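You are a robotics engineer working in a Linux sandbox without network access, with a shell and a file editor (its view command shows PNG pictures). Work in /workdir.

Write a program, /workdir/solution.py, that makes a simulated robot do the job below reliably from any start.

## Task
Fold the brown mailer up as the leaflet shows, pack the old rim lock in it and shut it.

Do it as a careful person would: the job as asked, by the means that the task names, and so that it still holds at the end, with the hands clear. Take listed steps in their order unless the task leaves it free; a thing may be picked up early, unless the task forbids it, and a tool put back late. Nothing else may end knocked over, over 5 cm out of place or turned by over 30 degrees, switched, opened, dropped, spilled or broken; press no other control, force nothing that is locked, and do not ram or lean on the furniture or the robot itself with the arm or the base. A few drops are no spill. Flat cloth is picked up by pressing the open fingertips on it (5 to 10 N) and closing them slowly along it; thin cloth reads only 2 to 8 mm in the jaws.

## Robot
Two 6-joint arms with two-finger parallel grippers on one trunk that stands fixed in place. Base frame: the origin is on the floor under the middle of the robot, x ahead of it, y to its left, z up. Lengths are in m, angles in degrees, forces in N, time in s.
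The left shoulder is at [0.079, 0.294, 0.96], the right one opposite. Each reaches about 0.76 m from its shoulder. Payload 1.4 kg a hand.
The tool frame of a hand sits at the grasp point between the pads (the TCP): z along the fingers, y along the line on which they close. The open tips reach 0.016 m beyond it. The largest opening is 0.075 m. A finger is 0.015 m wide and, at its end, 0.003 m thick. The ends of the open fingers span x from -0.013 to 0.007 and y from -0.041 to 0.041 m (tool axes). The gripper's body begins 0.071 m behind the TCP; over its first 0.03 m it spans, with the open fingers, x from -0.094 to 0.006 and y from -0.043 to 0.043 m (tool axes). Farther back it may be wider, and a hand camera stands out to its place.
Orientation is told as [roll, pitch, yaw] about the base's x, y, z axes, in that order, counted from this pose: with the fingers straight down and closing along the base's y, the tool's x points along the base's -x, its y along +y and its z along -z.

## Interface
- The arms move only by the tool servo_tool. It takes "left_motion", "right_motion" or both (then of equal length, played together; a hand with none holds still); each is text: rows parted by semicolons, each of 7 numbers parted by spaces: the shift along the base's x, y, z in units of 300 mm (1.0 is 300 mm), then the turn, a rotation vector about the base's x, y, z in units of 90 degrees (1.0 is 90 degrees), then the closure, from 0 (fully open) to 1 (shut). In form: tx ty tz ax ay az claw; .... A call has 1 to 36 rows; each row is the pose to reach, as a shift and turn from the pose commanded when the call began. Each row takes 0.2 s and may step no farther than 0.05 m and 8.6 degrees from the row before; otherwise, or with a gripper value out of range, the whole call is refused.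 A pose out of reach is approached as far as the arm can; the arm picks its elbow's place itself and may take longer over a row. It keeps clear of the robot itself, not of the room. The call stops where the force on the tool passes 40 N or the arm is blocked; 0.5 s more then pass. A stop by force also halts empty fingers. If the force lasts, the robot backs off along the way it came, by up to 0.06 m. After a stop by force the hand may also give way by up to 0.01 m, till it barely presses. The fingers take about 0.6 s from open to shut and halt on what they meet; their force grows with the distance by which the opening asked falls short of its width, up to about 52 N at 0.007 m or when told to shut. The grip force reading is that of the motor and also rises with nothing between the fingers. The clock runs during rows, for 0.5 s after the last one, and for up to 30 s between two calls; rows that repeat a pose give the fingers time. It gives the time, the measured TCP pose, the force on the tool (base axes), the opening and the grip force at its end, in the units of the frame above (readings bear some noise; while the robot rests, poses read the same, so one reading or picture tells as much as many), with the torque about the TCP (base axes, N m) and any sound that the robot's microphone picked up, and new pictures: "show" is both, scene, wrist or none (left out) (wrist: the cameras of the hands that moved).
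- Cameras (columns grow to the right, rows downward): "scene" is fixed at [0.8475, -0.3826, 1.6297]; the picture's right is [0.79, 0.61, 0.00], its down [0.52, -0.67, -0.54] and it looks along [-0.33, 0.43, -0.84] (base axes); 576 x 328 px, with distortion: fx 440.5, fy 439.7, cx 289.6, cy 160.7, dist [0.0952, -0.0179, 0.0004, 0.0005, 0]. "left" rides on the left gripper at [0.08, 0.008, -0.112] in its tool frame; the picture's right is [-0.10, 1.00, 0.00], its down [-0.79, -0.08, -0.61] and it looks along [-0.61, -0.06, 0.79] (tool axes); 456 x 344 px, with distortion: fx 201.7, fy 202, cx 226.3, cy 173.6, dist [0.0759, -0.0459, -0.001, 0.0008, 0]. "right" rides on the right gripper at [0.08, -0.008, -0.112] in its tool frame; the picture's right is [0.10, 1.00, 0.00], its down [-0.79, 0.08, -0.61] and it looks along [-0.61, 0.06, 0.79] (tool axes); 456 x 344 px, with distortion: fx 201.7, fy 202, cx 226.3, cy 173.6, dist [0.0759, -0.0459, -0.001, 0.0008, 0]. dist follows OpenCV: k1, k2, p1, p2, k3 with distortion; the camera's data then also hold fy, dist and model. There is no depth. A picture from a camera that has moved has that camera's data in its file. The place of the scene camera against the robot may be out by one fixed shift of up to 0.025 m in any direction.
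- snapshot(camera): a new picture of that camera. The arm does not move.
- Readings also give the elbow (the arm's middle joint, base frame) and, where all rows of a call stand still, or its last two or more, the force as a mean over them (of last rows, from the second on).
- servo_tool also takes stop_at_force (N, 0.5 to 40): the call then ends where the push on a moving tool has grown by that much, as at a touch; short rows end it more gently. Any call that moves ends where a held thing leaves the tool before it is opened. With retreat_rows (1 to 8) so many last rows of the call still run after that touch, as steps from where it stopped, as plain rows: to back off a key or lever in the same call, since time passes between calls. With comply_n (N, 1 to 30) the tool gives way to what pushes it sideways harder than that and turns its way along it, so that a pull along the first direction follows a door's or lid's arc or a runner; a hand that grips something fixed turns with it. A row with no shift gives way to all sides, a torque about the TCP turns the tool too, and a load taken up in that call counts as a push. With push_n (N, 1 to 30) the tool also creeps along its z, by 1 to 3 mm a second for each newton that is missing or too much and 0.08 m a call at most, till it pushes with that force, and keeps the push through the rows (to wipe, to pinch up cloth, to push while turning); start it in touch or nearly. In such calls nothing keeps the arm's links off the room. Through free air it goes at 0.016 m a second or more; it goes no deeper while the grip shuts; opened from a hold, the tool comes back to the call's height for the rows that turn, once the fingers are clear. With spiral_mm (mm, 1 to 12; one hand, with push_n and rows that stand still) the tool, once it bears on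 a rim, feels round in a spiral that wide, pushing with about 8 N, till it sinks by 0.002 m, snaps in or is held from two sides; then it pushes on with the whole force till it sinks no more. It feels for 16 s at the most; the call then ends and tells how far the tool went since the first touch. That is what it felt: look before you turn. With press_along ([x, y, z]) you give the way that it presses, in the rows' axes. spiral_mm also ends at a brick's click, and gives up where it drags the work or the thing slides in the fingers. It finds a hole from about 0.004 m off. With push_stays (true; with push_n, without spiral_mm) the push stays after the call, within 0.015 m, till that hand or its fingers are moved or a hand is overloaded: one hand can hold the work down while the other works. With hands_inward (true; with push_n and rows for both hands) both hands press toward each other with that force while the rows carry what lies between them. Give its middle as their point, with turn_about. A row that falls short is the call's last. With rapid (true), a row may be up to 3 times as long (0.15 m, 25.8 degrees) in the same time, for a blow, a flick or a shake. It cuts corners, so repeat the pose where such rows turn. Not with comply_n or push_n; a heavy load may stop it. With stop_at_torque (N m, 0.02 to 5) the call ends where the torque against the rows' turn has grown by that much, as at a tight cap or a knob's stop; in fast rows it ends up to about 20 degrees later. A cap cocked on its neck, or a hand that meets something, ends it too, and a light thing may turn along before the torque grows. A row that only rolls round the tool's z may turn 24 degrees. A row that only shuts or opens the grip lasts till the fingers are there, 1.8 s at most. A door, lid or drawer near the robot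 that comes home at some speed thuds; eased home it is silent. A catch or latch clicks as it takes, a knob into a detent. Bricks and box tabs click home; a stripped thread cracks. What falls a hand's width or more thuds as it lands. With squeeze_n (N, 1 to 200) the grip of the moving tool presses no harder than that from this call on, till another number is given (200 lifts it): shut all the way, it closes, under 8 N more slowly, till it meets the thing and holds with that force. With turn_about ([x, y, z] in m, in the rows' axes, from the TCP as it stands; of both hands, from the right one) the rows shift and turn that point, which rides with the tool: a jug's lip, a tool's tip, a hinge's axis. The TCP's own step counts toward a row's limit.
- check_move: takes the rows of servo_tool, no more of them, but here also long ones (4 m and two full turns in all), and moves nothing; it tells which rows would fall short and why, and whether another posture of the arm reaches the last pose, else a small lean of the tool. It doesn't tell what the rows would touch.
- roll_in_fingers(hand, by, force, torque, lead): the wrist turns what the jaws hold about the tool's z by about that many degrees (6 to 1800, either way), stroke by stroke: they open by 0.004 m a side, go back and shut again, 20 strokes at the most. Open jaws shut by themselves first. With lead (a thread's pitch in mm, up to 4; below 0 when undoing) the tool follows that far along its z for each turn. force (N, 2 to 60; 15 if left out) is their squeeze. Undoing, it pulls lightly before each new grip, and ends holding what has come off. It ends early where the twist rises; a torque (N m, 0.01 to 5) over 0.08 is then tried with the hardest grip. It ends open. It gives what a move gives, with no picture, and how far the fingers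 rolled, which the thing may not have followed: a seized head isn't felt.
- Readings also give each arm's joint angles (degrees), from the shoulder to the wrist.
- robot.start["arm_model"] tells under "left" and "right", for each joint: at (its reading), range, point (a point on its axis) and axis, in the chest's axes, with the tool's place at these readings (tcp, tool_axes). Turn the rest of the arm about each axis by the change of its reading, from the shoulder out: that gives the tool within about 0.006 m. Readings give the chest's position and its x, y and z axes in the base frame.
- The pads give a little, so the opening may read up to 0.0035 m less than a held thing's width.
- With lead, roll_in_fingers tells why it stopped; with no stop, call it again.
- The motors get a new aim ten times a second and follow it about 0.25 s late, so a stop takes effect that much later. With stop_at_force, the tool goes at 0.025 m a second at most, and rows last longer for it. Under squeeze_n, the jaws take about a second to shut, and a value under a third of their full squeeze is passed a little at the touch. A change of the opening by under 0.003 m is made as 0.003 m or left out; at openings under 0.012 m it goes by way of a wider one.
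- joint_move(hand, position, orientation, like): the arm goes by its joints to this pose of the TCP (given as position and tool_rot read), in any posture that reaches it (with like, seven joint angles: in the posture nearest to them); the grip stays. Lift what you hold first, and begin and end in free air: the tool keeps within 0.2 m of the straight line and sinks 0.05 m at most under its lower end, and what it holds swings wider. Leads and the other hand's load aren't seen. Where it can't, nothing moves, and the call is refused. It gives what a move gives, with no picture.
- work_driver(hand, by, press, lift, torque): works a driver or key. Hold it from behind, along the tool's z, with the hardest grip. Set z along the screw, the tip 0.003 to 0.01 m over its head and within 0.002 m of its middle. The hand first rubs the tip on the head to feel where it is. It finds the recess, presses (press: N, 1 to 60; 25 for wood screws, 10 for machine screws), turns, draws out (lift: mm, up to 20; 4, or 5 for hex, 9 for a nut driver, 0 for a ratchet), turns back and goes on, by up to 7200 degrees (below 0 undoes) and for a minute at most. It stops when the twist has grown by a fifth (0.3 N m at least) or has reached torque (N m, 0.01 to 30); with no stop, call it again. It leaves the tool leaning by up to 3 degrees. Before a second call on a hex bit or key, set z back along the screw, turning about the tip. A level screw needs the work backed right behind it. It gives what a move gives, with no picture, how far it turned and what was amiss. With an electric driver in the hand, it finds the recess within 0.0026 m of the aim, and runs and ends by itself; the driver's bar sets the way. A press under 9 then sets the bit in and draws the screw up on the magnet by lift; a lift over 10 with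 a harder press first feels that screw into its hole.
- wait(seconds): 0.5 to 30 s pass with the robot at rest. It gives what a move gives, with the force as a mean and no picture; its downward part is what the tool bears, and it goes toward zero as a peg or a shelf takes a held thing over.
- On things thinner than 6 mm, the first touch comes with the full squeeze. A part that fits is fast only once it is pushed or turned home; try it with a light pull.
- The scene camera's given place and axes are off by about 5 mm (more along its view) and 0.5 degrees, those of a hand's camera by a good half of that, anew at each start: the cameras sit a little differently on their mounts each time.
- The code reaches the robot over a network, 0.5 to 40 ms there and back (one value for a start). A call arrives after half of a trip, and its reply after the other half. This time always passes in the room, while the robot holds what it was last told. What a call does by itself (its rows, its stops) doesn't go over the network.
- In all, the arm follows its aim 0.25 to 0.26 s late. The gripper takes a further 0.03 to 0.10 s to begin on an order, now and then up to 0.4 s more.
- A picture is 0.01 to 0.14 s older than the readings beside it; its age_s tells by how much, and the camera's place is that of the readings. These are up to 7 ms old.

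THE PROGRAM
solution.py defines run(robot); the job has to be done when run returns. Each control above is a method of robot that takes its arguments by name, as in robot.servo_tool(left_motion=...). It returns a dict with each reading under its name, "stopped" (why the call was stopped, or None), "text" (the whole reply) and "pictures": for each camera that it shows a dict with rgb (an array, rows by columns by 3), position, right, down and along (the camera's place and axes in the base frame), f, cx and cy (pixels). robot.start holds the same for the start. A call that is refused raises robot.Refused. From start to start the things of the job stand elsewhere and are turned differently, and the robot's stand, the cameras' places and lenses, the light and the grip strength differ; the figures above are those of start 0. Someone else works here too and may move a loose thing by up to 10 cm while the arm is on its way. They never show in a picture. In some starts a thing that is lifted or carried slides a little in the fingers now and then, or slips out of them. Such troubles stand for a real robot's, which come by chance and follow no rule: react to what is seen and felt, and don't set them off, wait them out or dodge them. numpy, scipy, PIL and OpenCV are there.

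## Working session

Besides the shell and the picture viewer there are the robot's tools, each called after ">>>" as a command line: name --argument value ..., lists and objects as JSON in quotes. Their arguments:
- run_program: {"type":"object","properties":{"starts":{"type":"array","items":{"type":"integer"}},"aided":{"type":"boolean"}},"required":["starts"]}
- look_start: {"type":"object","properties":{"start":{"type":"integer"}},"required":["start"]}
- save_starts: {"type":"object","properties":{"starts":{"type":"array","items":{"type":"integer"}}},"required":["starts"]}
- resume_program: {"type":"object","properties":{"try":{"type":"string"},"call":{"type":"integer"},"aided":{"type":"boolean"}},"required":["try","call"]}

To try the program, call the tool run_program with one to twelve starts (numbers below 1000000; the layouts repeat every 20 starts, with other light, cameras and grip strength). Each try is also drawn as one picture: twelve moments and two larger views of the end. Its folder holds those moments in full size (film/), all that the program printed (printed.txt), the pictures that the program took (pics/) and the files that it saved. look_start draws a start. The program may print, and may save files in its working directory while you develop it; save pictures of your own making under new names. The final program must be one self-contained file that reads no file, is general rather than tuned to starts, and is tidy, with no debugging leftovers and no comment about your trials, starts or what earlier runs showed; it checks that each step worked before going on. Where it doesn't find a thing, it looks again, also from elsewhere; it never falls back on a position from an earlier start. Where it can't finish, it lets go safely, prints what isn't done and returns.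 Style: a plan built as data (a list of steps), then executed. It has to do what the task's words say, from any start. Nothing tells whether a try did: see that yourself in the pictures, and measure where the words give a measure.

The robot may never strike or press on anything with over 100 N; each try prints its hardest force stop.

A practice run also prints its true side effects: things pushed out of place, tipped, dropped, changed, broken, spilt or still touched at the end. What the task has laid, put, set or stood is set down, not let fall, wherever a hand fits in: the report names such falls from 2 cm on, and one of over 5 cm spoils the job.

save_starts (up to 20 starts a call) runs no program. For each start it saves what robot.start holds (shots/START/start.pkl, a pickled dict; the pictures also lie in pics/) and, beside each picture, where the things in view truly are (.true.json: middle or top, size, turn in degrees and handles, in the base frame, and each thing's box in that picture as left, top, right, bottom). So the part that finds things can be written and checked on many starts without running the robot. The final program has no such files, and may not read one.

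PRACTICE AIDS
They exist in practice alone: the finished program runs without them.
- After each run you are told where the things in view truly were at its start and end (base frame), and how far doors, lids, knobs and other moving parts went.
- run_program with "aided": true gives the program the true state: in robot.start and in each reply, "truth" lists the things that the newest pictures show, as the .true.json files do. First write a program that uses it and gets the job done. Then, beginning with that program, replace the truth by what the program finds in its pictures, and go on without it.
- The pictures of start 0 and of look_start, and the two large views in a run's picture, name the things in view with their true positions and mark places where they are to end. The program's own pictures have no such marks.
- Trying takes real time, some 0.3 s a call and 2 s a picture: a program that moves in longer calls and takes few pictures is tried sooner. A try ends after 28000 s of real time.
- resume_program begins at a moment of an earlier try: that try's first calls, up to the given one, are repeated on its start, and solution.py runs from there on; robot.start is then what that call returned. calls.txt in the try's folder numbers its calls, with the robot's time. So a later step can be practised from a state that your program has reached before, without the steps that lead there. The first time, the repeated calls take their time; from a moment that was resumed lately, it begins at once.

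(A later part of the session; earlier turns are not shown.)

```bash
cd /workdir; cat /tmp/ps.txt | head -20; wc -l src/*.py; for s in 2 9 0 3; do echo "== $s"; cat runs/067_start$s/out.txt | cut -c1-220 | head -70; done
```

```text
%CPU   RSS COMMAND

%CPU   RSS COMMAND

%CPU   RSS COMMAND
   114 src/card.py
   269 src/core.py
   110 src/dbg.py
   266 src/eye.py
   489 src/job.py
   225 src/moves.py
   265 src/plan.py
   137 src/rig.py
  1875 total
== 2
   lock 0 True cov0.59 (8 -3 -2)
    1 lock at (532 282 750) 160.0
    12 right hand out of reach, approached as far as the arm can: row 5 (row 5: the arm would meet the robot's body; short by 0.008 m and
    13 right hand out of reach, approached as far as the arm can: row 1 (row 1: the arm would meet the robot's body; short by 0.019 m and
TROUBLE a pose was out of reach
END t40 real41 ['break the back crease', 'raise the front wall']
== 9
   lock 0 True cov0.56 (15 -5 2)
    1 lock at (599 306 750) 164.0
   look 5 err(3 -16 -1) cov1.00 
    6 left hand out of reach, approached as far as the arm can: row 11 (row 11: the arm would meet the robot's body; short by 0.004 m an
   look 12 err(5 -12 -1) cov1.00 
   look 17 err(4 -10 0) cov1.00 
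    18 left hand out of reach, approached as far as the arm can: row 24 (row 24: the arm would meet the robot's body; short by 0.007 m an
   look 23 err(5 -7 0) cov1.00 
   lock 23 True cov0.58 (12 -7 2)
survey t54 [-0.003  1.     0.116] [ 0.25  0.65 -1.08] 
 [[0.3, -0.0, -0.5, -0.7, 0.6, -0.4, 0.3, -1.1, -2.3, -0.1, -0.0, -0.0], [0.6, 0.1, 0.3, -2.8, 1.1, 0.7, -1.9, 1.4, 2.5, -0.2, 0.1, 0.1], [0.0, 0.0, 0.0, 0.0, 0.0, 0.0, 13.1, 7.7, 3.6, 0.1, -0.1, -0.5]]
MARK 23 t54 stage 1
   lock 26 True cov0.54 (11 -9 5)
   look 32 err(5 -6 0) cov1.00 
   look 46 err(5 -6 0) cov1.00 
 carried left(0 0 3) 4 to(355 243 46) miss(-13 1 -3)
   lock 49 True cov0.56 (11 -7 2)
   look 53 err(6 -4 0) cov1.00 
   look 59 err(6 -3 0) cov1.00 
    62 stopped in row 7 (right hand): the arm was blocked (hand on something outside); the commanded pose is now the measured one
TROUBLE 62 stopped in row 7 (right hand): the arm was blocked (hand on something outside); the commanded pose is now the measured one
MARK 72 t129 stage 1
   look 75 err(7 -5 0) cov1.00 
   lock 78 True cov0.36 (-45 13 -1)
   look 83 err(7 -4 0) cov1.00 
   look 89 err(7 -3 0) cov1.00 
    92 stopped in row 12 (right hand): the arm was blocked (hand on something outside); the commanded pose is now the measured one
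TROUBLE 92 stopped in row 12 (right hand): the arm was blocked (hand on something outside); the commanded pose is now the measured one
MARK 102 t179 stage 1
   look 105 err(7 -5 1) cov1.00 
   lock 108 True cov0.55 (13 -6 -1)
   look 112 err(6 -3 1) cov1.00 
   look 118 err(7 -2 1) cov1.00 
    121 stopped in row 9 (right hand): the arm was blocked (hand on something outside); the commanded pose is now the measured one
TROUBLE 121 stopped in row 9 (right hand): the arm was blocked (hand on something outside); the commanded pose is now the measured one
MARK 131 t218 stage 1
   look 134 err(8 -4 0) cov0.99 
   lock 137 True cov0.55 (13 -8 2)
   look 142 err(7 -3 0) cov1.00 
   look 148 err(7 -2 0) cov1.00 
    151 stopped in row 10 (right hand): the arm was blocked (hand on something outside); the commanded pose is now the measured one
TROUBLE 151 stopped in row 10 (right hand): the arm was blocked (hand on something outside); the commanded pose is now the measured one
END t260 real300 ['break the back crease', 'raise the front wall']
== 0
   lock 0 True cov0.61 (10 4 1)
    1 lock at (684 -74 750) -79.0
   look 20 err(5 1 0) cov1.00 
   lock 20 True cov0.62 (5 4 -1)
survey t59 [0.706 0.708 0.223] [  0.77   0.28 -30.34] 
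 [[-1.0, 0.1, 0.1, -0.8, -2.2, 2.0, -1.0, -1.3, -2.1, 0.1, 0.0, 0.0], [-0.5, -0.1, 0.3, -0.7, -0.6, -2.1, 1.9, -1.2, -3.7, 0.1, 0.2, 0.0], [0.0, 0.0, 0.0, 0.0, 0.0, 0.0, -4.5, 13.9, 4.8, 0.2, -0.2, 0.0]]
MARK 20 t59 stage 1
   lock 23 True cov0.61 (3 6 -1)
   look 28 err(5 1 0) cov1.00 
   look 34 err(5 1 0) cov1.00 
 carried left(-120 0 3)+right(120 0 3) 4 to(429 -18 -38) miss(-4 5 2)
 > break the back crease: right m14 opt 23/21
   look 56 err(5 0 0) cov1.00 
MARK 76 t148 stage 2
 > raise the front wall: right m13 opt 23/21
   look 80 err(5 0 0) cov1.00 
   look 86 err(5 1 0) cov1.00 
MARK 112 t193 stage 3
 > raise the back wall: left m15 opt 19/0
TROUBLE 160 the card did not give way
MARK 167 t274 stage 3
   look 170 err(6 -2 0) cov1.00 ba 33/16 li 10/29 lbe -8/0
   lock 173 True cov0.61 (5 4 -1)
   look 178 err(6 -1 0) cov1.00 
   look 189 err(86 35 -32) cov0.92 fr 56/-55 ba 29/75 tu 11/1 lfe -2/8 lbe -9/6 lo -0/-14 lw -5/4 tilt 11/109
 carried left(-25 -54 15) 15 to(408 83 -126) miss(-63 68 -26)
 > raise the back wall: right m25 opt 17/5
   look 193 err(61 -26 -61) cov0.98 fr 56/-55 ba 29/71 tu 11/1 lfe -3/7 lo 9/-14 tilt 21/72
TROUBLE 193 the mailer has moved
MARK 198 t334 stage 3
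   look 201 err(2 -35 1) cov0.94 fr 55/-55 ba 23/71 lfe -2/7 lo 10/-14 tilt 24/72
 > raise the back wall: right m25 opt 3/11
   look 205 err(1 -22 1) cov0.97 fr 55/-56 ba 33/66 lfe -5/7 lo 15/-15 tilt 26/57
   look 211 err(0 -7 0) cov0.99 fr 55/-0 ba 33/66 lfe -5/7
TROUBLE 211 the mailer has moved
MARK 219 t361 stage 3
   look 222 err(-2 4 1) cov1.00 fr 72/-17 ba 56/66 tu 12/1 lfe -1/7
 > raise the back wall: right m25 opt 3/5
   look 226 err(0 5 1) cov1.00 fr 72/-17 ba 57/66 tu 14/1 lfe -1/7
   look 232 err(-2 5 1) cov1.00 fr 73/-0 tu 12/1 lfe -2/7 lbe -3/6
   look 271 err(-1 5 1) cov0.99 fr 66/-16 li -15/3 tu 16/0 lfe -4/7 rfe -14/0 ro 10/0
MARK 271 t432 stage 4
   lock 274 True cov0.62 (5 4 -1)
   look 278 err(-1 4 1) cov1.00 fr 54/-16 li -12/3 tu 15/0 lfe -6/7 lw 14/4 rfe -16/0 ro 13/0
TROUBLE 280 the fingers missed the card
MARK 285 t459 stage 4
   look 288 err(0 5 0) cov1.00 fr 24/-16 ba 67/78 ro 14/0 tilt -5/5
   lock 291 True cov0.61 (5 3 -1)
   look 295 err(-1 4 1) cov1.00 fr 8/-16 lfe 17/7 ro 12/0
   look 317 err(1 5 1) cov1.00 
 carried left(-120 0 3)+right(120 0 3) 2 to(354 166 -135) miss(-4 9 0)
   lock 320 True cov0.62 (5 4 -1)
   look 324 err(1 5 1) cov1.00 
 carried left(-120 0 3)+right(120 0 3) 2 to(353 169 -112) miss(-1 6 1)
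   lock 349 True cov0.61 (5 4 -1)
   look 380 err(6 4 1) cov1.00 
 carried left(-120 0 3)+right(120 0 3) 3 to(356 140 -85) miss(-2 1 3)
   lock 383 True cov0.61 (5 3 -1)
   look 414 err(5 1 0) cov1.00 
 carried left(-120 0 3)+right(120 0 3) 3 to(359 111 -59) miss(-7 2 4)
   lock 417 True cov0.61 (5 6 -1)
   look 422 err(5 0 0) cov1.00 
   look 448 err(5 -1 0) cov1.00 fr -5/-17
 carried left(-120 0 3)+right(120 0 3) 4 to(375 53 -40) miss(-4 -1 4)
   lock 451 True cov0.62 (5 4 -1)
   look 456 err(5 -1 0) cov1.00 
   look 470 err(5 0 0) cov1.00 
 carried left(0 0 3) 5 to(424 -27 -36) miss(5 -10 3)
 > raise the front wall: right m25 opt 23/21
   look 474 err(6 0 0) cov1.00 
== 3
   lock 0 True cov0.54 (3 -3 1)
    1 lock at (588 -172 750) 35.0
   lock 20 True cov0.69 (-3 -2 1)
survey t49 [0.71  0.704 0.123] [  0.63   0.32 -43.07] 
 [[-0.0, 0.4, -0.2, 1.0, 1.0, -1.8, 3.4, -2.2, 0.9, -0.1, 0.0, -0.1], [0.5, 0.3, -0.1, 0.1, 1.3, -2.7, -1.1, 0.1, -1.1, -0.4, 0.2, 0.2], [0.0, 0.0, 0.0, 0.0, 0.0, 0.0, -2.1, 5.5, 20.5, 0.1, -0.8, -0.3]]
MARK 20 t49 stage 1
   lock 23 True cov0.48 (-6 -2 -1)
 carried left(-120 0 3)+right(120 0 3) 2 to(382 -10 -38) miss(2 -1 -3)
   lock 53 True cov0.47 (0 0 -1)
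 carried left(-120 0 3)+right(120 0 3) 4 to(358 -60 -55) miss(14 8 3)
   lock 83 True cov0.47 (-2 2 -1)
 carried left(-120 0 3)+right(120 0 3) 4 to(345 -114 -45) miss(5 1 2)
 > break the back crease: right m25 opt 3/21
MARK 135 t227 stage 2
 > raise the front wall: right m25 opt 3/21
MARK 164 t272 stage 3
 > raise the back wall: left m25 opt 1/2
TROUBLE 212 the card did not give way
MARK 217 t350 stage 3
   look 220 err(0 1 0) cov1.00 ba 72/64 li 16/24
   lock 223 True cov0.57 (-9 -3 -1)
 carried right(-25 -54 15) 13 to(459 -141 -100) miss(0 -1 -1)
 > fold the left front ear in: left m25 opt 0/4
MARK 265 t426 stage 3
   lock 268 True cov0.85 (-23 0 38)
 carried right(45 -54 15) 18 to(387 83 -160) miss(8 -8 1)
 > raise the back wall: right m25 opt 3/9
MARK 330 t533 stage 4
   lock 333 True cov0.48 (-1 -2 -1)
 carried right(25 -54 15) 9 to(444 25 -84) miss(-2 0 1)
 > fold the right front ear in: right m25 opt 0/0
   look 354 err(-1 0 0) cov0.99 lw 8/0
   look 361 err(-1 -2 0) cov0.99 lw 10/0
MARK 375 t610 stage 4
 > fold the right back ear in: right m25 opt 5/0
   look 379 err(-1 -2 0) cov0.99 tu 10/-1
   look 399 err(-1 -1 0) cov0.99 tu 8/-1
MARK 399 t652 stage 4
 > fold the left back ear in: left m15 opt 3/4
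MARK 424 t694 stage 5
 > roll the right side wall over: right m25 opt 0/10
   look 477 err(-1 -1 0) cov0.99 li 8/-1 ri 84/72
MARK 477 t782 stage 5
   look 480 err(-1 -1 0) cov0.99 li 8/-1 ri 85/72
 > roll the right side wall over: right m25 opt 0/10
   look 484 err(-1 -2 0) cov0.98 li 9/-1 ri 92/72
   look 491 err(-1 -3 0) cov1.00 li 7/-1 rt 13/34 ri 90/72
   look 534 err(-1 -1 1) cov1.00 rt -50/16 ri 84/22
MARK 534 t867 stage 5
   look 537 err(-1 0 1) cov0.99 rt -49/16 ri 82/22
 > roll the left side wall over: left m25 opt 0/13
   look 541 err(0 1 1) cov1.00 rt -51/16 ri 79/22
   look 548 err(1 -1 0) cov0.99 fr 100/89 rt -50/16 ri 79/22
    566 stopped in row 10 (left hand): the force on the tool passed its limit at 40 N (the readings are from after the stop); the commande
TROUBLE 566 stopped in row 10 (left hand): the force on the tool passed its limit at 40 N (the readings are from after the stop); the commanded pose is now the measured one
MARK 576 t938 stage 5
   look 579 err(0 -1 0) cov0.99 lo 102/52 lt -1/36 li -7/71 rt -47/16 ri 79/23
 > roll the right side wall over: right m25 opt 3/10
   look 583 err(0 -1 0) cov1.00 lo 101/52 lt -1/36 li -7/71
   look 590 err(-2 -3 0) cov1.00 lo 100/47 lt -0/36 li -7/71 rt -44/16 ri 81/23
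    596 stopped in row 4 (right hand): the held thing left the tool; the commanded pose is now the measured one
   look 635 err(-1 -1 0) cov0.99 lo 99/46 lt -0/35 li -7/71 ri 83/70
MARK 635 t1021 stage 5
 > roll the right side wall over: right m25 opt 5/10
   look 639 err(-1 -1 0) cov1.00 lo 99/46 lt -1/35 li -7/71 ri 81/70
   look 646 err(-2 -3 1) cov1.00 lo 99/46 lt -1/35 li -7/71 rt -0/8 ri 80/70
    672 stopped in row 8 (right hand): the arm was blocked; the commanded pose is now the measured one
TROUBLE 672 stopped in row 8 (right hand): the arm was blocked; the commanded pose is now the measured one
MARK 682 t1091 stage 5
   look 685 err(0 -2 0) cov0.99 lo 99/46 lt -1/35 li -7/71 rfe 96/77 rt -17/9 ri 51/28
```

```bash
cd /workdir; cat src/core.py src/rig.py src/card.py
```

```text
import collections
import contextlib
import functools
import itertools
import math
import re

import cv2
import numpy as np
from scipy.spatial import cKDTree
from scipy.spatial.transform import Rotation

SIDE = {'left': 1, 'right': -1}
OTHER = {'left': 'right', 'right': 'left'}
TABLE = 0.740
OPEN = 75.0
DOWN = np.diag([-1.0, 1.0, -1.0])


def cs(degrees):
    return np.cos(np.radians(degrees)), np.sin(np.radians(degrees))


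def spin(axis, degrees):
    """Rotation matrices about the x (0), y (1) or z (2) axis."""
    c, s = cs(np.asarray(degrees, float))
    m = np.zeros(c.shape + (3, 3))
    i, j = (axis + 1) % 3, (axis + 2) % 3
    m[..., axis, axis] = 1
    m[..., i, i] = m[..., j, j] = c
    m[..., j, i], m[..., i, j] = s, -s
    return m


def turn(vector):
    return Rotation.from_rotvec(np.radians(vector)).as_matrix()


def turn_of(matrix):
    return Rotation.from_matrix(matrix).as_rotvec(degrees=True)


def apply(matrix, vector):
    return (matrix @ np.asarray(vector, float)[..., None])[..., 0]


def unit(vector):
    vector = np.asarray(vector, float)
    return vector / max(np.linalg.norm(vector), 1e-9)


def wrap(degrees):
    return (degrees + 180) % 360 - 180


def hand(camera, lean=0.0, toward=0.0):
    """Tool axes: the camera faces azimuth `camera`, then the fingers lean to point `toward`."""
    c, s = cs(toward)
    return turn(np.array([s, -c, 0]) * lean) @ spin(2, camera - 180) @ DOWN


def blade(toward, lean, flip, sway=0.0):
    """Tool axes with the flat of the fingers facing azimuth `toward` and leaning to point that way.

    The camera is to the left (flip 1) or right (-1); `sway` leans the hand toward its camera's side."""
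    c, s = cs(toward)
    return turn(np.array([s, -c, 0]) * lean) @ hand(toward + 90 * flip, sway, toward - 90 * flip)


# ---------------------------------------------------------------- the arms

UPPER, FORE, WRIST, BEND = 0.2639, 0.2523, 0.074, 13.77
WRIST_AT = np.array([-0.0442, 0, -0.1662])
TIP = np.array([0.0005, 0, 0.0155])
LIMITS = np.array([[-148, 173], [-88, 118], [2, 142], [-88, 88], [2, 178], [-118, 118]], float)
STIFFNESS = np.array([80, 80, 80, 10, 10, 10.0])
STICTION = np.array([0.25, 0.7, 0.43, 0.4, 0.4, 0.35])
BALLS = np.array([[0, 0, 0, .012], [-.022, 0, -.065, .04], [-.065, 0, -.08, .035], [-.05, 0, -.112, .04],
                  [-.044, 0, -.174, .035], [.085, 0, -.123, .02], [0, .04, -.075, .01], [0, -.04, -.075, .01]])
HULL = np.array([[0, 0, .005, .008], [-.012, 0, -.025, .02], [-.022, 0, -.065, .03], [-.078, .022, -.073, .022],
                 [-.078, -.022, -.073, .022], [-.044, 0, -.118, .03], [-.045, 0, -.16, .038], [.086, 0, -.121, .019],
                 [.042, 0, -.122, .012], [-.011, .04, -.078, .012], [-.011, -.04, -.078, .012]])
RADII = np.append(HULL[:, 3], [0.035, 0.037, 0.051, 0.042, 0.04, 0.045, 0.075, 0.055, 0.05])


def forward(arm, q):
    """TCP, tool axes, and a point on and the direction of each joint's axis."""
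    s = SIDE[arm]
    q = np.moveaxis(np.asarray(q, float), -1, 0)
    swing = spin(2, -s * q[0])
    base = np.broadcast_to([0.06, 0.3 * s, 0.96], swing.shape[:-1])
    shoulder = base + 0.02 * swing[..., 0]
    elbow = shoulder + UPPER * (swing @ spin(1, q[1]))[..., 2]
    knuckle = elbow + FORE * (swing @ spin(1, q[1] + q[2] - BEND))[..., 2]
    pitched = swing @ spin(1, q[1] + q[2] + q[3])
    wrist = knuckle + WRIST * pitched[..., 2]
    axes = pitched @ spin(0, -s * (q[4] - 90)) @ spin(2, -s * q[5])
    across = swing[..., 1]
    return (wrist - axes @ WRIST_AT, axes, np.stack([base, shoulder, elbow, knuckle, wrist, wrist], -2),
            np.stack([-s * swing[..., 2], across, across, across, -s * pitched[..., 0], -s * axes[..., 2]], -2))


def inverse(arm, tcp, axes):
    """Joint angles, and by how much the arm is short of being stretched out."""
    s = SIDE[arm]
    w = tcp + axes @ WRIST_AT - [0.06, 0.3 * s, 0.96]
    swing = np.degrees(np.arctan2(w[..., 1], w[..., 0]))
    m = spin(2, -swing) @ axes
    pitch = np.degrees(np.arctan2(m[..., 0, 2], m[..., 2, 2])) % 360
    m = spin(1, -pitch) @ m
    yaw = np.degrees(np.arctan2(-m[..., 1, 2], m[..., 2, 2]))
    m = spin(0, -yaw) @ m
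    roll = np.degrees(np.arctan2(m[..., 1, 0], m[..., 0, 0]))
    c, n = cs(pitch)
    r, z = np.hypot(w[..., 0], w[..., 1]) - 0.02 - WRIST * n, w[..., 2] - WRIST * c
    far = np.hypot(r, z)
    e = np.arccos(np.clip((far ** 2 - UPPER ** 2 - FORE ** 2) / (2 * UPPER * FORE), -1, 1))
    q1 = np.degrees(np.arctan2(r, z) - np.arctan2(FORE * np.sin(e), UPPER + FORE * np.cos(e)))
    q2 = np.degrees(e) + BEND
    return np.stack([-s * swing, q1, q2, pitch - q1 - q2, 90 - s * yaw, -s * roll], -1), UPPER + FORE - far


def deflection(arm, q, point, force):
    """How far the soft joints must be commanded past q to push with `force` at `point`."""
    _, _, origins, axes = forward(arm, q)
    return np.degrees(apply(np.cross(axes, point[..., None, :] - origins), force) / STIFFNESS)


def give(arm, way):
    """How many mm the fingertips give for each newton, as a matrix."""
    _, _, origins, axes = forward(arm, way.joints(arm))
    levers = np.cross(axes, way.point - origins)
    return 1000 * levers.T @ (levers / STIFFNESS[:, None])


def balls(shape, tcp, axes):
    return tcp[..., None, :] + shape[:, :3] @ np.swapaxes(axes, -1, -2)


def margin(arm, tcp, axes, point=None, force=None):
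    """Room in mm before a pose meets the arm's reach, a joint's end or the robot's mounting plate."""
    q, slack = inverse(arm, tcp, axes)
    if force is not None and np.any(force):
        q = q + deflection(arm, q, point, force)
        tcp, axes = forward(arm, q)[:2]
    at = balls(BALLS, tcp, axes)
    dx, dz = at[..., 0] - 0.153, np.maximum(at[..., 2] - 0.855, 0.805 - at[..., 2])
    plate = np.hypot(np.maximum(dx, 0), np.maximum(dz, 0)) + np.minimum(np.maximum(dx, dz), 0) - BALLS[:, 3] - 0.018
    ends = np.minimum(q - LIMITS[:, 0], LIMITS[:, 1] - q).min(-1)
    return np.minimum(np.minimum(2000 * (slack - 0.003), 1000 * plate.min(-1)), 3 * (ends - 2))


def apart(one, two):
    """Room in mm between two hands, each given as (tcp, axes)."""
    a, b = balls(HULL, *one), balls(HULL, *two)
    gaps = np.linalg.norm(a[..., :, None, :] - b[..., None, :, :], axis=-1) - HULL[:, 3, None] - HULL[:, 3]
    return 1000 * gaps.min((-1, -2))


class Way:
    """A waypoint in mm: where the fingertips are, the tool's axes, the push, and the opening.

    `finger` is -1 or 1 to place one fingertip at the point, 0 to place the middle between them.
    The hand may push up to `insist` newtons harder to get there, and then `stay` so many seconds."""

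    def __init__(self, at, axes, push=(0, 0, 0), gap=0.0, finger=0.0, insist=0.0, stay=0.0):
        self.at, self.axes, self.push = np.array(at, float), axes, np.array(push, float)
        self.gap, self.finger, self.insist, self.stay = gap, finger, insist, stay

    def but(self, **changes):
        return Way(**{**self.__dict__, **changes})

    def by(self, *shift):
        return self.but(at=self.at + shift)

    def slack(self):
        return self.but(push=(0, 0, 0), insist=0, stay=0)

    def on(self, pose):
        """From the frame of a thing at pose (x, y, yaw) to the frame of the table."""
        m = spin(2, pose[2])
        return self.but(at=m @ self.at + [1000 * pose[0], 1000 * pose[1], 0], axes=m @ self.axes, push=m @ self.push)

    def mirror(self, x=1, y=1):
        m = np.diag([x, y, 1.0])
        return self.but(at=m @ self.at, axes=m @ self.axes @ np.diag([1.0, x * y, 1]), push=m @ self.push,
                        finger=self.finger * x * y)

    def about(self, centre, vector):
        m = turn(vector)
        return self.but(at=m @ (self.at - centre) + centre, axes=m @ self.axes)

    def toward(self, other, t):
        def mix(name):
            return getattr(self, name) * (1 - t) + getattr(other, name) * t
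        axes = turn(turn_of(other.axes @ self.axes.T) * t) @ self.axes
        return Way(mix('at'), axes, mix('push'), mix('gap'), mix('finger'))

    def holding(self, tcp, axes):
        """The same waypoint with the tool at this pose."""
        point = tcp + axes @ (TIP + [0, self.finger * self.gap / 2000, 0])
        return self.but(at=(point - [0, 0, TABLE]) * 1000, axes=axes)

    def joints(self, arm):
        return inverse(arm, self.tcp, self.axes)[0]

    @property
    def point(self):
        return self.at / 1000 + [0, 0, TABLE]

    @property
    def tcp(self):
        return self.point - self.axes @ (TIP + [0, self.finger * self.gap / 2000, 0])


class Block:
    """A box on the table that the hands and the mailer keep away from. Its front may rise at a slope."""

    def __init__(self, pose, length, width, height, slope=90):
        self.pose, self.half, self.slope = np.array(pose, float), np.array([length / 2, width / 2, height]), cs(slope)

    def distance(self, points):
        local = (points - [*self.pose[:2], TABLE]) @ spin(2, self.pose[2])
        beyond, (c, s) = np.abs(local) - self.half, self.slope
        beyond[..., 1] = np.maximum(beyond[..., 1], local[..., 2] * c - (local[..., 1] + self.half[1]) * s)
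        return np.linalg.norm(np.maximum(beyond, 0), axis=-1) + np.minimum(beyond.max(-1), 0)


def placed(points, poses):
    """Points (n, 3) in metres, seen from each of the poses (x, y, yaw)."""
    poses = np.atleast_2d(poses)
    return np.asarray(points) @ np.swapaxes(spin(2, poses[:, 2]), -1, -2) + (poses * [1, 1, 0])[:, None]


def room(arm, ways, poses, blocks=()):
    """The least margin along the ways, for each pose (x, y, yaw) of the frame they are given in."""
    poses = np.atleast_2d(poses)
    tcp, axes = stack(ways, poses)
    least = margin(arm, tcp, axes, placed([way.point for way in ways], poses),
                   placed([way.push for way in ways], poses * [0, 0, 1])).min(-1)
    some = least > -20
    at = limbs(arm, tcp[some], axes[some])[..., :14, :]
    for block in blocks:
        least[some] = np.minimum(least[some], 1000 * (block.distance(at) - RADII[:14]).min((-1, -2)))
    return least


def stack(ways, poses=None):
    """The tool's poses at these waypoints, if need be for each pose of the frame they are given in."""
    tcp, axes = np.array([way.tcp for way in ways]), np.array([way.axes for way in ways])
    return (tcp, axes) if poses is None else (placed(tcp, poses), spin(2, poses[:, 2])[:, None] @ axes)


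def limbs(arm, tcp, axes):
    """The centres of balls that cover the hand, the wrist's motor, the forearm and the upper arm."""
    _, _, origins, directions = forward(arm, inverse(arm, tcp, axes)[0])
    shoulder, elbow, knuckle, wrist = (origins[..., k, :] for k in range(1, 5))
    motor, fore = SIDE[arm] * directions[..., 4, :], (elbow - knuckle) / FORE
    ridge = np.cross(directions[..., 2, :], fore)
    centres = [wrist + 0.07 * motor + 0.1 * (wrist - knuckle), wrist + 0.067 * motor - 0.28 * (wrist - knuckle), knuckle]
    centres += [knuckle + along * fore + up * ridge for along, up in ((.051, .013), (.109, .028), (.165, .036), (.222, .038))]
    centres += [elbow + t * (shoulder - elbow) for t in (0.2, 0.55)]
    return np.concatenate([balls(HULL, tcp, axes), np.stack(centres, -2)], -2)


def arms_apart(left, right):
    """Room in mm between the whole arms, each given as (tcp, axes) in the base frame."""
    gaps = np.linalg.norm(limbs('left', *left)[..., None, :] - limbs('right', *right)[..., None, :, :], axis=-1)
    return 1000 * (gaps - RADII[:, None] - RADII).min((-1, -2)) - 10


SHORT = r'(left|right) hand out of reach.*?\(row (\d+):.*?short by ([\d.]+) m'


class Trouble(Exception):
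    """Something did not go as planned."""


class Arms:
    """Moves the hands along waypoints, making up for the joints' offsets, friction and softness."""

    def __init__(self, robot):
        self.robot, self.last, self.clicks, self.adrift, self.shortfall = robot, robot.start, 0, set(), 0.0
        self.offset = {arm: np.zeros(6) for arm in SIDE}
        self.heading = {arm: np.zeros(6) for arm in SIDE}
        self.command = {arm: self.reading(arm) for arm in SIDE}
        self.aim = {arm: self.where(arm, Way((0, 0, 0), DOWN, gap=OPEN)) for arm in SIDE}

    def reading(self, arm):
        axes = Rotation.from_euler('xyz', self.last[arm + '_tool_rot'], degrees=True).as_matrix() @ DOWN
        return np.array(self.last[arm + '_position'], float), axes

    def pose(self, arm):
        return forward(arm, inverse(arm, *self.reading(arm))[0] + self.offset[arm])[:2]

    def where(self, arm, like=None):
        like = like or self.aim[arm]
        return like.slack().holding(*self.pose(arm))

    def width(self, arm):
        return 1000 * self.last[arm + '_width']

    def go(self, paths, step=30.0, swing=7.0, dwell=0, laden=False, **options):
        """Both hands run through their waypoints together, at most `step` mm and `swing` degrees a row."""
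        paths = {arm: [self.aim[arm]] + ([ways] if isinstance(ways, Way) else list(ways))
                 for arm, ways in paths.items()}
        rows = {arm: [] for arm in paths}
        for legs in zip(*map(itertools.pairwise, paths.values())):
            count = max(math.ceil(max(1000 * np.linalg.norm(b.tcp - a.tcp) / step,
                                      np.linalg.norm(turn_of(b.axes @ a.axes.T)) / swing, 0.2)
                                  + np.linalg.norm(b.push - a.push) / 4 - 0.1) for a, b in legs)
            for arm, (a, b) in zip(paths, legs):
                rows[arm] += [a.toward(b, (i + 1) / count) for i in range(count)]
        orders = self.split({arm: self.orders(arm, ways + ways[-1:] * dwell) for arm, ways in rows.items()})
        self.aim.update({arm: ways[-1] for arm, ways in rows.items()})
        self.shortfall = 0.0
        while any(orders.values()):
            done = self.send({arm: some[:36] for arm, some in orders.items()}, laden, options)
            orders = self.split({arm: some[done:] for arm, some in orders.items()})

    def track(self, paths, within=3.0, **options):
        """Like `go`, but the first hand insists and stays where its waypoints say. Tells its worst miss in mm."""
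        arm, first, extra, worst = next(iter(paths)), 0, np.zeros(3), 0.0
        for k, way in enumerate(paths[arm]):
            if way.insist or k + 1 == len(paths[arm]):
                some = {each: ways[first:k + 1] for each, ways in paths.items()}
                extra, first = extra * 0.6 * (first == k and way.insist > 0), k + 1
                some[arm][-1] = way.but(push=way.push + extra)
                self.go(some, **options)
                for _ in range(4 if way.insist else 0):
                    miss = way.at - self.where(arm).at
                    if np.linalg.norm(miss) > within:
                        extra = extra + 0.7 * np.linalg.solve(give(arm, way) + np.eye(3), miss)
                        extra *= min(1, way.insist / np.linalg.norm(extra))
                        self.go({arm: way.but(push=way.push + extra)}, **options)
                worst = max(worst, math.dist(way.at, self.where(arm).at) * (way.insist > 0))
                if way.stay:
                    self.last = self.robot.wait(seconds=way.stay)
        return worst

    def grip(self, arm, gap, force=200):
        """Moves only the fingers, till they come to rest. Tells their opening."""
        self.aim[arm] = self.aim[arm].but(gap=gap)
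        for _ in range(4):
            before = self.width(arm)
            self.send({arm: [(*self.command[arm], 1 - gap / OPEN)]}, False, {'squeeze_n': force})
            if abs(self.width(arm) - before) < 0.7 or abs(self.width(arm) - gap) < 3.5:
                break
        return self.width(arm)

    def settle(self, arm):
        """In free air: tells the arm its pose outright, if a call was cut short or it is not where it should be."""
        if arm in self.adrift or math.dist(self.where(arm).at, self.aim[arm].at) > 15:
            tcp, axes = self.command[arm]
            rot = Rotation.from_matrix(axes @ DOWN).as_euler('xyz', degrees=True)
            like = np.insert(inverse(arm, tcp, axes)[0], 2, 0)
            with contextlib.suppress(self.robot.Refused):
                self.last = self.robot.joint_move(hand=arm, position=list(tcp), orientation=list(rot), like=list(like))
                self.adrift.discard(arm)

    def orders(self, arm, ways):
        before, orders = self.aim[arm].joints(arm), []
        for way in ways:
            q = way.joints(arm)
            self.heading[arm] = np.clip(self.heading[arm] + (q - before) / 0.2, -1, 1)
            before = q
            q = q - self.offset[arm] + STICTION * self.heading[arm] + deflection(arm, q, way.point, way.push)
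            orders.append((*forward(arm, q)[:2], float(np.clip(1 - way.gap / OPEN, 0, 1))))
        return orders

    def split(self, orders):
        """Divides the rows that step farther than a row may."""
        done = {arm: [(*self.command[arm], None)] for arm in orders}
        for row in zip(*orders.values()):
            legs = [(done[arm][-1], order) for arm, order in zip(orders, row)]
            count = 1 + int(max(max(np.linalg.norm(b[0] - a[0]) / 0.049, np.linalg.norm(turn_of(b[1] @ a[1].T)) / 8.4)
                                for a, b in legs))
            for arm, (a, b) in zip(orders, legs):
                done[arm] += [(a[0] + (b[0] - a[0]) * t, turn(turn_of(b[1] @ a[1].T) * t) @ a[1], b[2])
                              for t in np.arange(1, count + 1) / count]
        return {arm: some[1:] for arm, some in done.items()}

    def send(self, orders, laden, options):
        """Plays the rows, and tells how many of them are done with."""
        motions = {}
        for arm, some in orders.items():
            tcp, axes = self.command[arm]
            rows = [(*(p - tcp) / 0.3, *turn_of(m @ axes.T) / 90, claw) for p, m, claw in some]
            motions[arm + '_motion'] = ';'.join(' '.join('%.6f' % x for x in row) for row in rows)
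        self.last = self.robot.servo_tool(**motions, **options)
        stop, text = self.last['stopped'], self.last['text']
        self.clicks += 'heard: click' in text
        short = {arm: (int(row), float(by)) for arm, row, by in re.findall(SHORT, text)}
        done = min([row for row, _ in short.values()] + [36])
        for arm, some in orders.items():
            tcp, axes, _ = some[:done][-1]
            if arm in short:
                tcp = tcp + short[arm][1] * unit(self.reading(arm)[0] - tcp)
            self.command[arm] = self.reading(arm) if stop else (tcp, axes)
        self.adrift |= set(orders if stop else short)
        self.shortfall += sum(by for _, by in short.values())
        if self.shortfall > 0.025:
            raise Trouble('a pose was out of reach')
        if stop and (laden or 'left the tool' not in stop):
            raise Trouble(stop)
        return max(int(re.search(r'row (\d+)', stop)[1]) - 1, 1) if stop else done


# ---------------------------------------------------------------- the things, in mm: u along the mailer, v toward its lid

CARD = 2.9
FRONT, BACK, END = -49.5, 49.5, 88.2
HALVES = {'left': -1, 'right': 1}


def both(*half):
    return list(half) + [(-u, v) for u, v in half[::-1]]


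def blank():
    """Each panel's parent, a point on its crease, the crease's direction, and its outline when flat."""
    panels = {
        'base': (None, (0, BACK), (-1, 0), both((END, FRONT), (END, BACK))),
        'front': ('base', (0, FRONT), (-1, 0), both((85, FRONT), (85, -97), (10, -97), (7, -90), (2, -87))),
        'back': ('base', (0, BACK), (1, 0), both((85, BACK), (85, 97.6))),
        'lid': ('back', (0, 97.6), (1, 0), both((77, 97.6), (77, 193.1))),
        'tuck': ('lid', (0, 193.1), (1, 0), both((73, 193.1), (73, 216), (70, 226), (63, 233), (53, 236))),
    }
    ear = [(85, 52.5), (127, 52.5), (131, 56), (131, 80), (106, 95), (85, 96.5)]
    for half, s in HALVES.items():
        for name, parent, u, corners in (
                ('front ear', 'front', 85, [(u, -v) for u, v in ear]),
                ('back ear', 'back', 85, ear),
                ('outer', 'base', END, [(END, -50.5), (136.4, -50.5), (136.4, 50.5), (END, 50.5)]),
                ('top', half + ' outer', 136.4, [(136.4, -47), (143, -47), (143, 47), (136.4, 47)]),
                ('inner', half + ' top', 143, [(143, -46.5), (190, -44.5), (190, -9), (193, -8), (193, 8), (190, 9),
                                               (190, 44.5), (143, 46.5)]),
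                ('wing', 'lid', 77, [(77, 100), (86, 101.5), (96, 110), (106, 124), (116, 142), (116, 173), (77, 187)])):
            panels[f'{half} {name}'] = (parent, (s * u, 0), (0, -s), [(s * a, b) for a, b in corners])
    return panels


LOCK_SIZE, LEAFLET_SIZE = (0.105, 0.056, 0.02), (0.43, 0.2, 0.27, 65)
LOCK = {'bottom': (None, (0, 0), (1, 0), both((52, -28), (52, 28))),
        'side': ('bottom', (0, 28), (1, 0), both((52, 28), (52, 46))),
        'top': ('side', (0, 46), (1, 0), both((52, 46), (52, 102)))}
LEAFLET = {'face': (None, (0, -96), (1, 0), both((210, -96), (210, 201)))}


def rim(corners, step):
    """For points along an outline: the point, and 1 mm from it along the outline, outward and off the panel."""
    corners = np.column_stack([corners, np.zeros(len(corners))])
    sense, points = np.sign(cv2.contourArea(corners[:, :2].astype(np.float32), oriented=True)), []
    for a, b in zip(corners, np.roll(corners, -1, 0)):
        count, along = round(math.dist(a, b) / step), unit(b - a)
        points += [a + (b - a) * (k + 0.5) / count + [(0, 0, 0), along, sense * np.cross(along, (0, 0, 1)), (0, 0, 1)]
                   for k in range(count)]
    return np.array(points)


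def spread(corners, step):
    """Points over a panel and along its outline, about `step` apart."""
    corners = np.array(corners, np.float32)
    ranges = [np.arange(low + step / 2, high, step) for low, high in zip(corners.min(0), corners.max(0))]
    points = [p for p in itertools.product(*ranges) if cv2.pointPolygonTest(corners, p, False) > 0]
    for a, b in zip(corners, np.roll(corners, -1, 0)):
        points += list(np.linspace(a, b, 1 + int(math.dist(a, b) / step), endpoint=False))
    return np.column_stack([points, np.zeros(len(points))])


class Thing:
    """Flat panels joined by creases. Its state is x and y in mm, the yaw, and the angle of each crease."""

    def __init__(self, panels, **angles):
        self.panels, self.slot = panels, {name: k + 3 for k, name in enumerate(panels)}
        self.state = np.array([0, 0, 0] + [angles.get(name, 0) for name in panels], float)
        self.rims, self.dots, self.faces = ([make(panel[3], step) for panel in panels.values()]
                                            for make, step in ((rim, 8), (spread, 30), (spread, 999)))

    def __getitem__(self, name):
        return self.state[self.slot[name]]

    def __setitem__(self, name, angle):
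        self.state[self.slot[name]] = angle

    def bend(self, angles):
        for name, angle in angles.items():
            self[name] = angle

    @property
    def pose(self):
        return self.state[:3] / (1000, 1000, 1)

    @pose.setter
    def pose(self, pose):
        self.state[:3] = np.multiply(pose, (1000, 1000, 1))

    def parts(self, points, state):
        """Points given panel by panel on the flat, as they lie in the base frame in this state."""
        turns = turn([np.multiply((*panel[2], 0), angle) for panel, angle in zip(self.panels.values(), state[3:])])
        frames, parts = {None: (spin(2, state[2]), np.array([*state[:2], 1000 * TABLE + CARD / 2]))}, []
        for (name, (parent, point, _, _)), own, some in zip(self.panels.items(), turns, points):
            (m, shift), point = frames[parent], np.array([*point, 0.0])
            m, shift = frames[name] = m @ own, shift + m @ (point - own @ point)
            parts.append((some @ m.T + shift) / 1000)
        return parts

    def shown(self):
        return self.parts(self.faces, self.state)

    def cloud(self):
        return np.concatenate(self.parts(self.dots, self.state))

    def own_cloud(self):
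        return np.concatenate(self.parts(self.dots, np.r_[0, 0, 0, self.state[3:]]))

    def pairs(self, inset, every=1):
        """Points just inside and just outside of each edge, in the thing's own frame."""
        points = np.concatenate(self.parts(self.rims, np.r_[0, 0, 0, self.state[3:]]))[::every]
        return points[:, :1] + (points[:, 2:3] - points[:, :1]) * [[-inset], [inset]]
```

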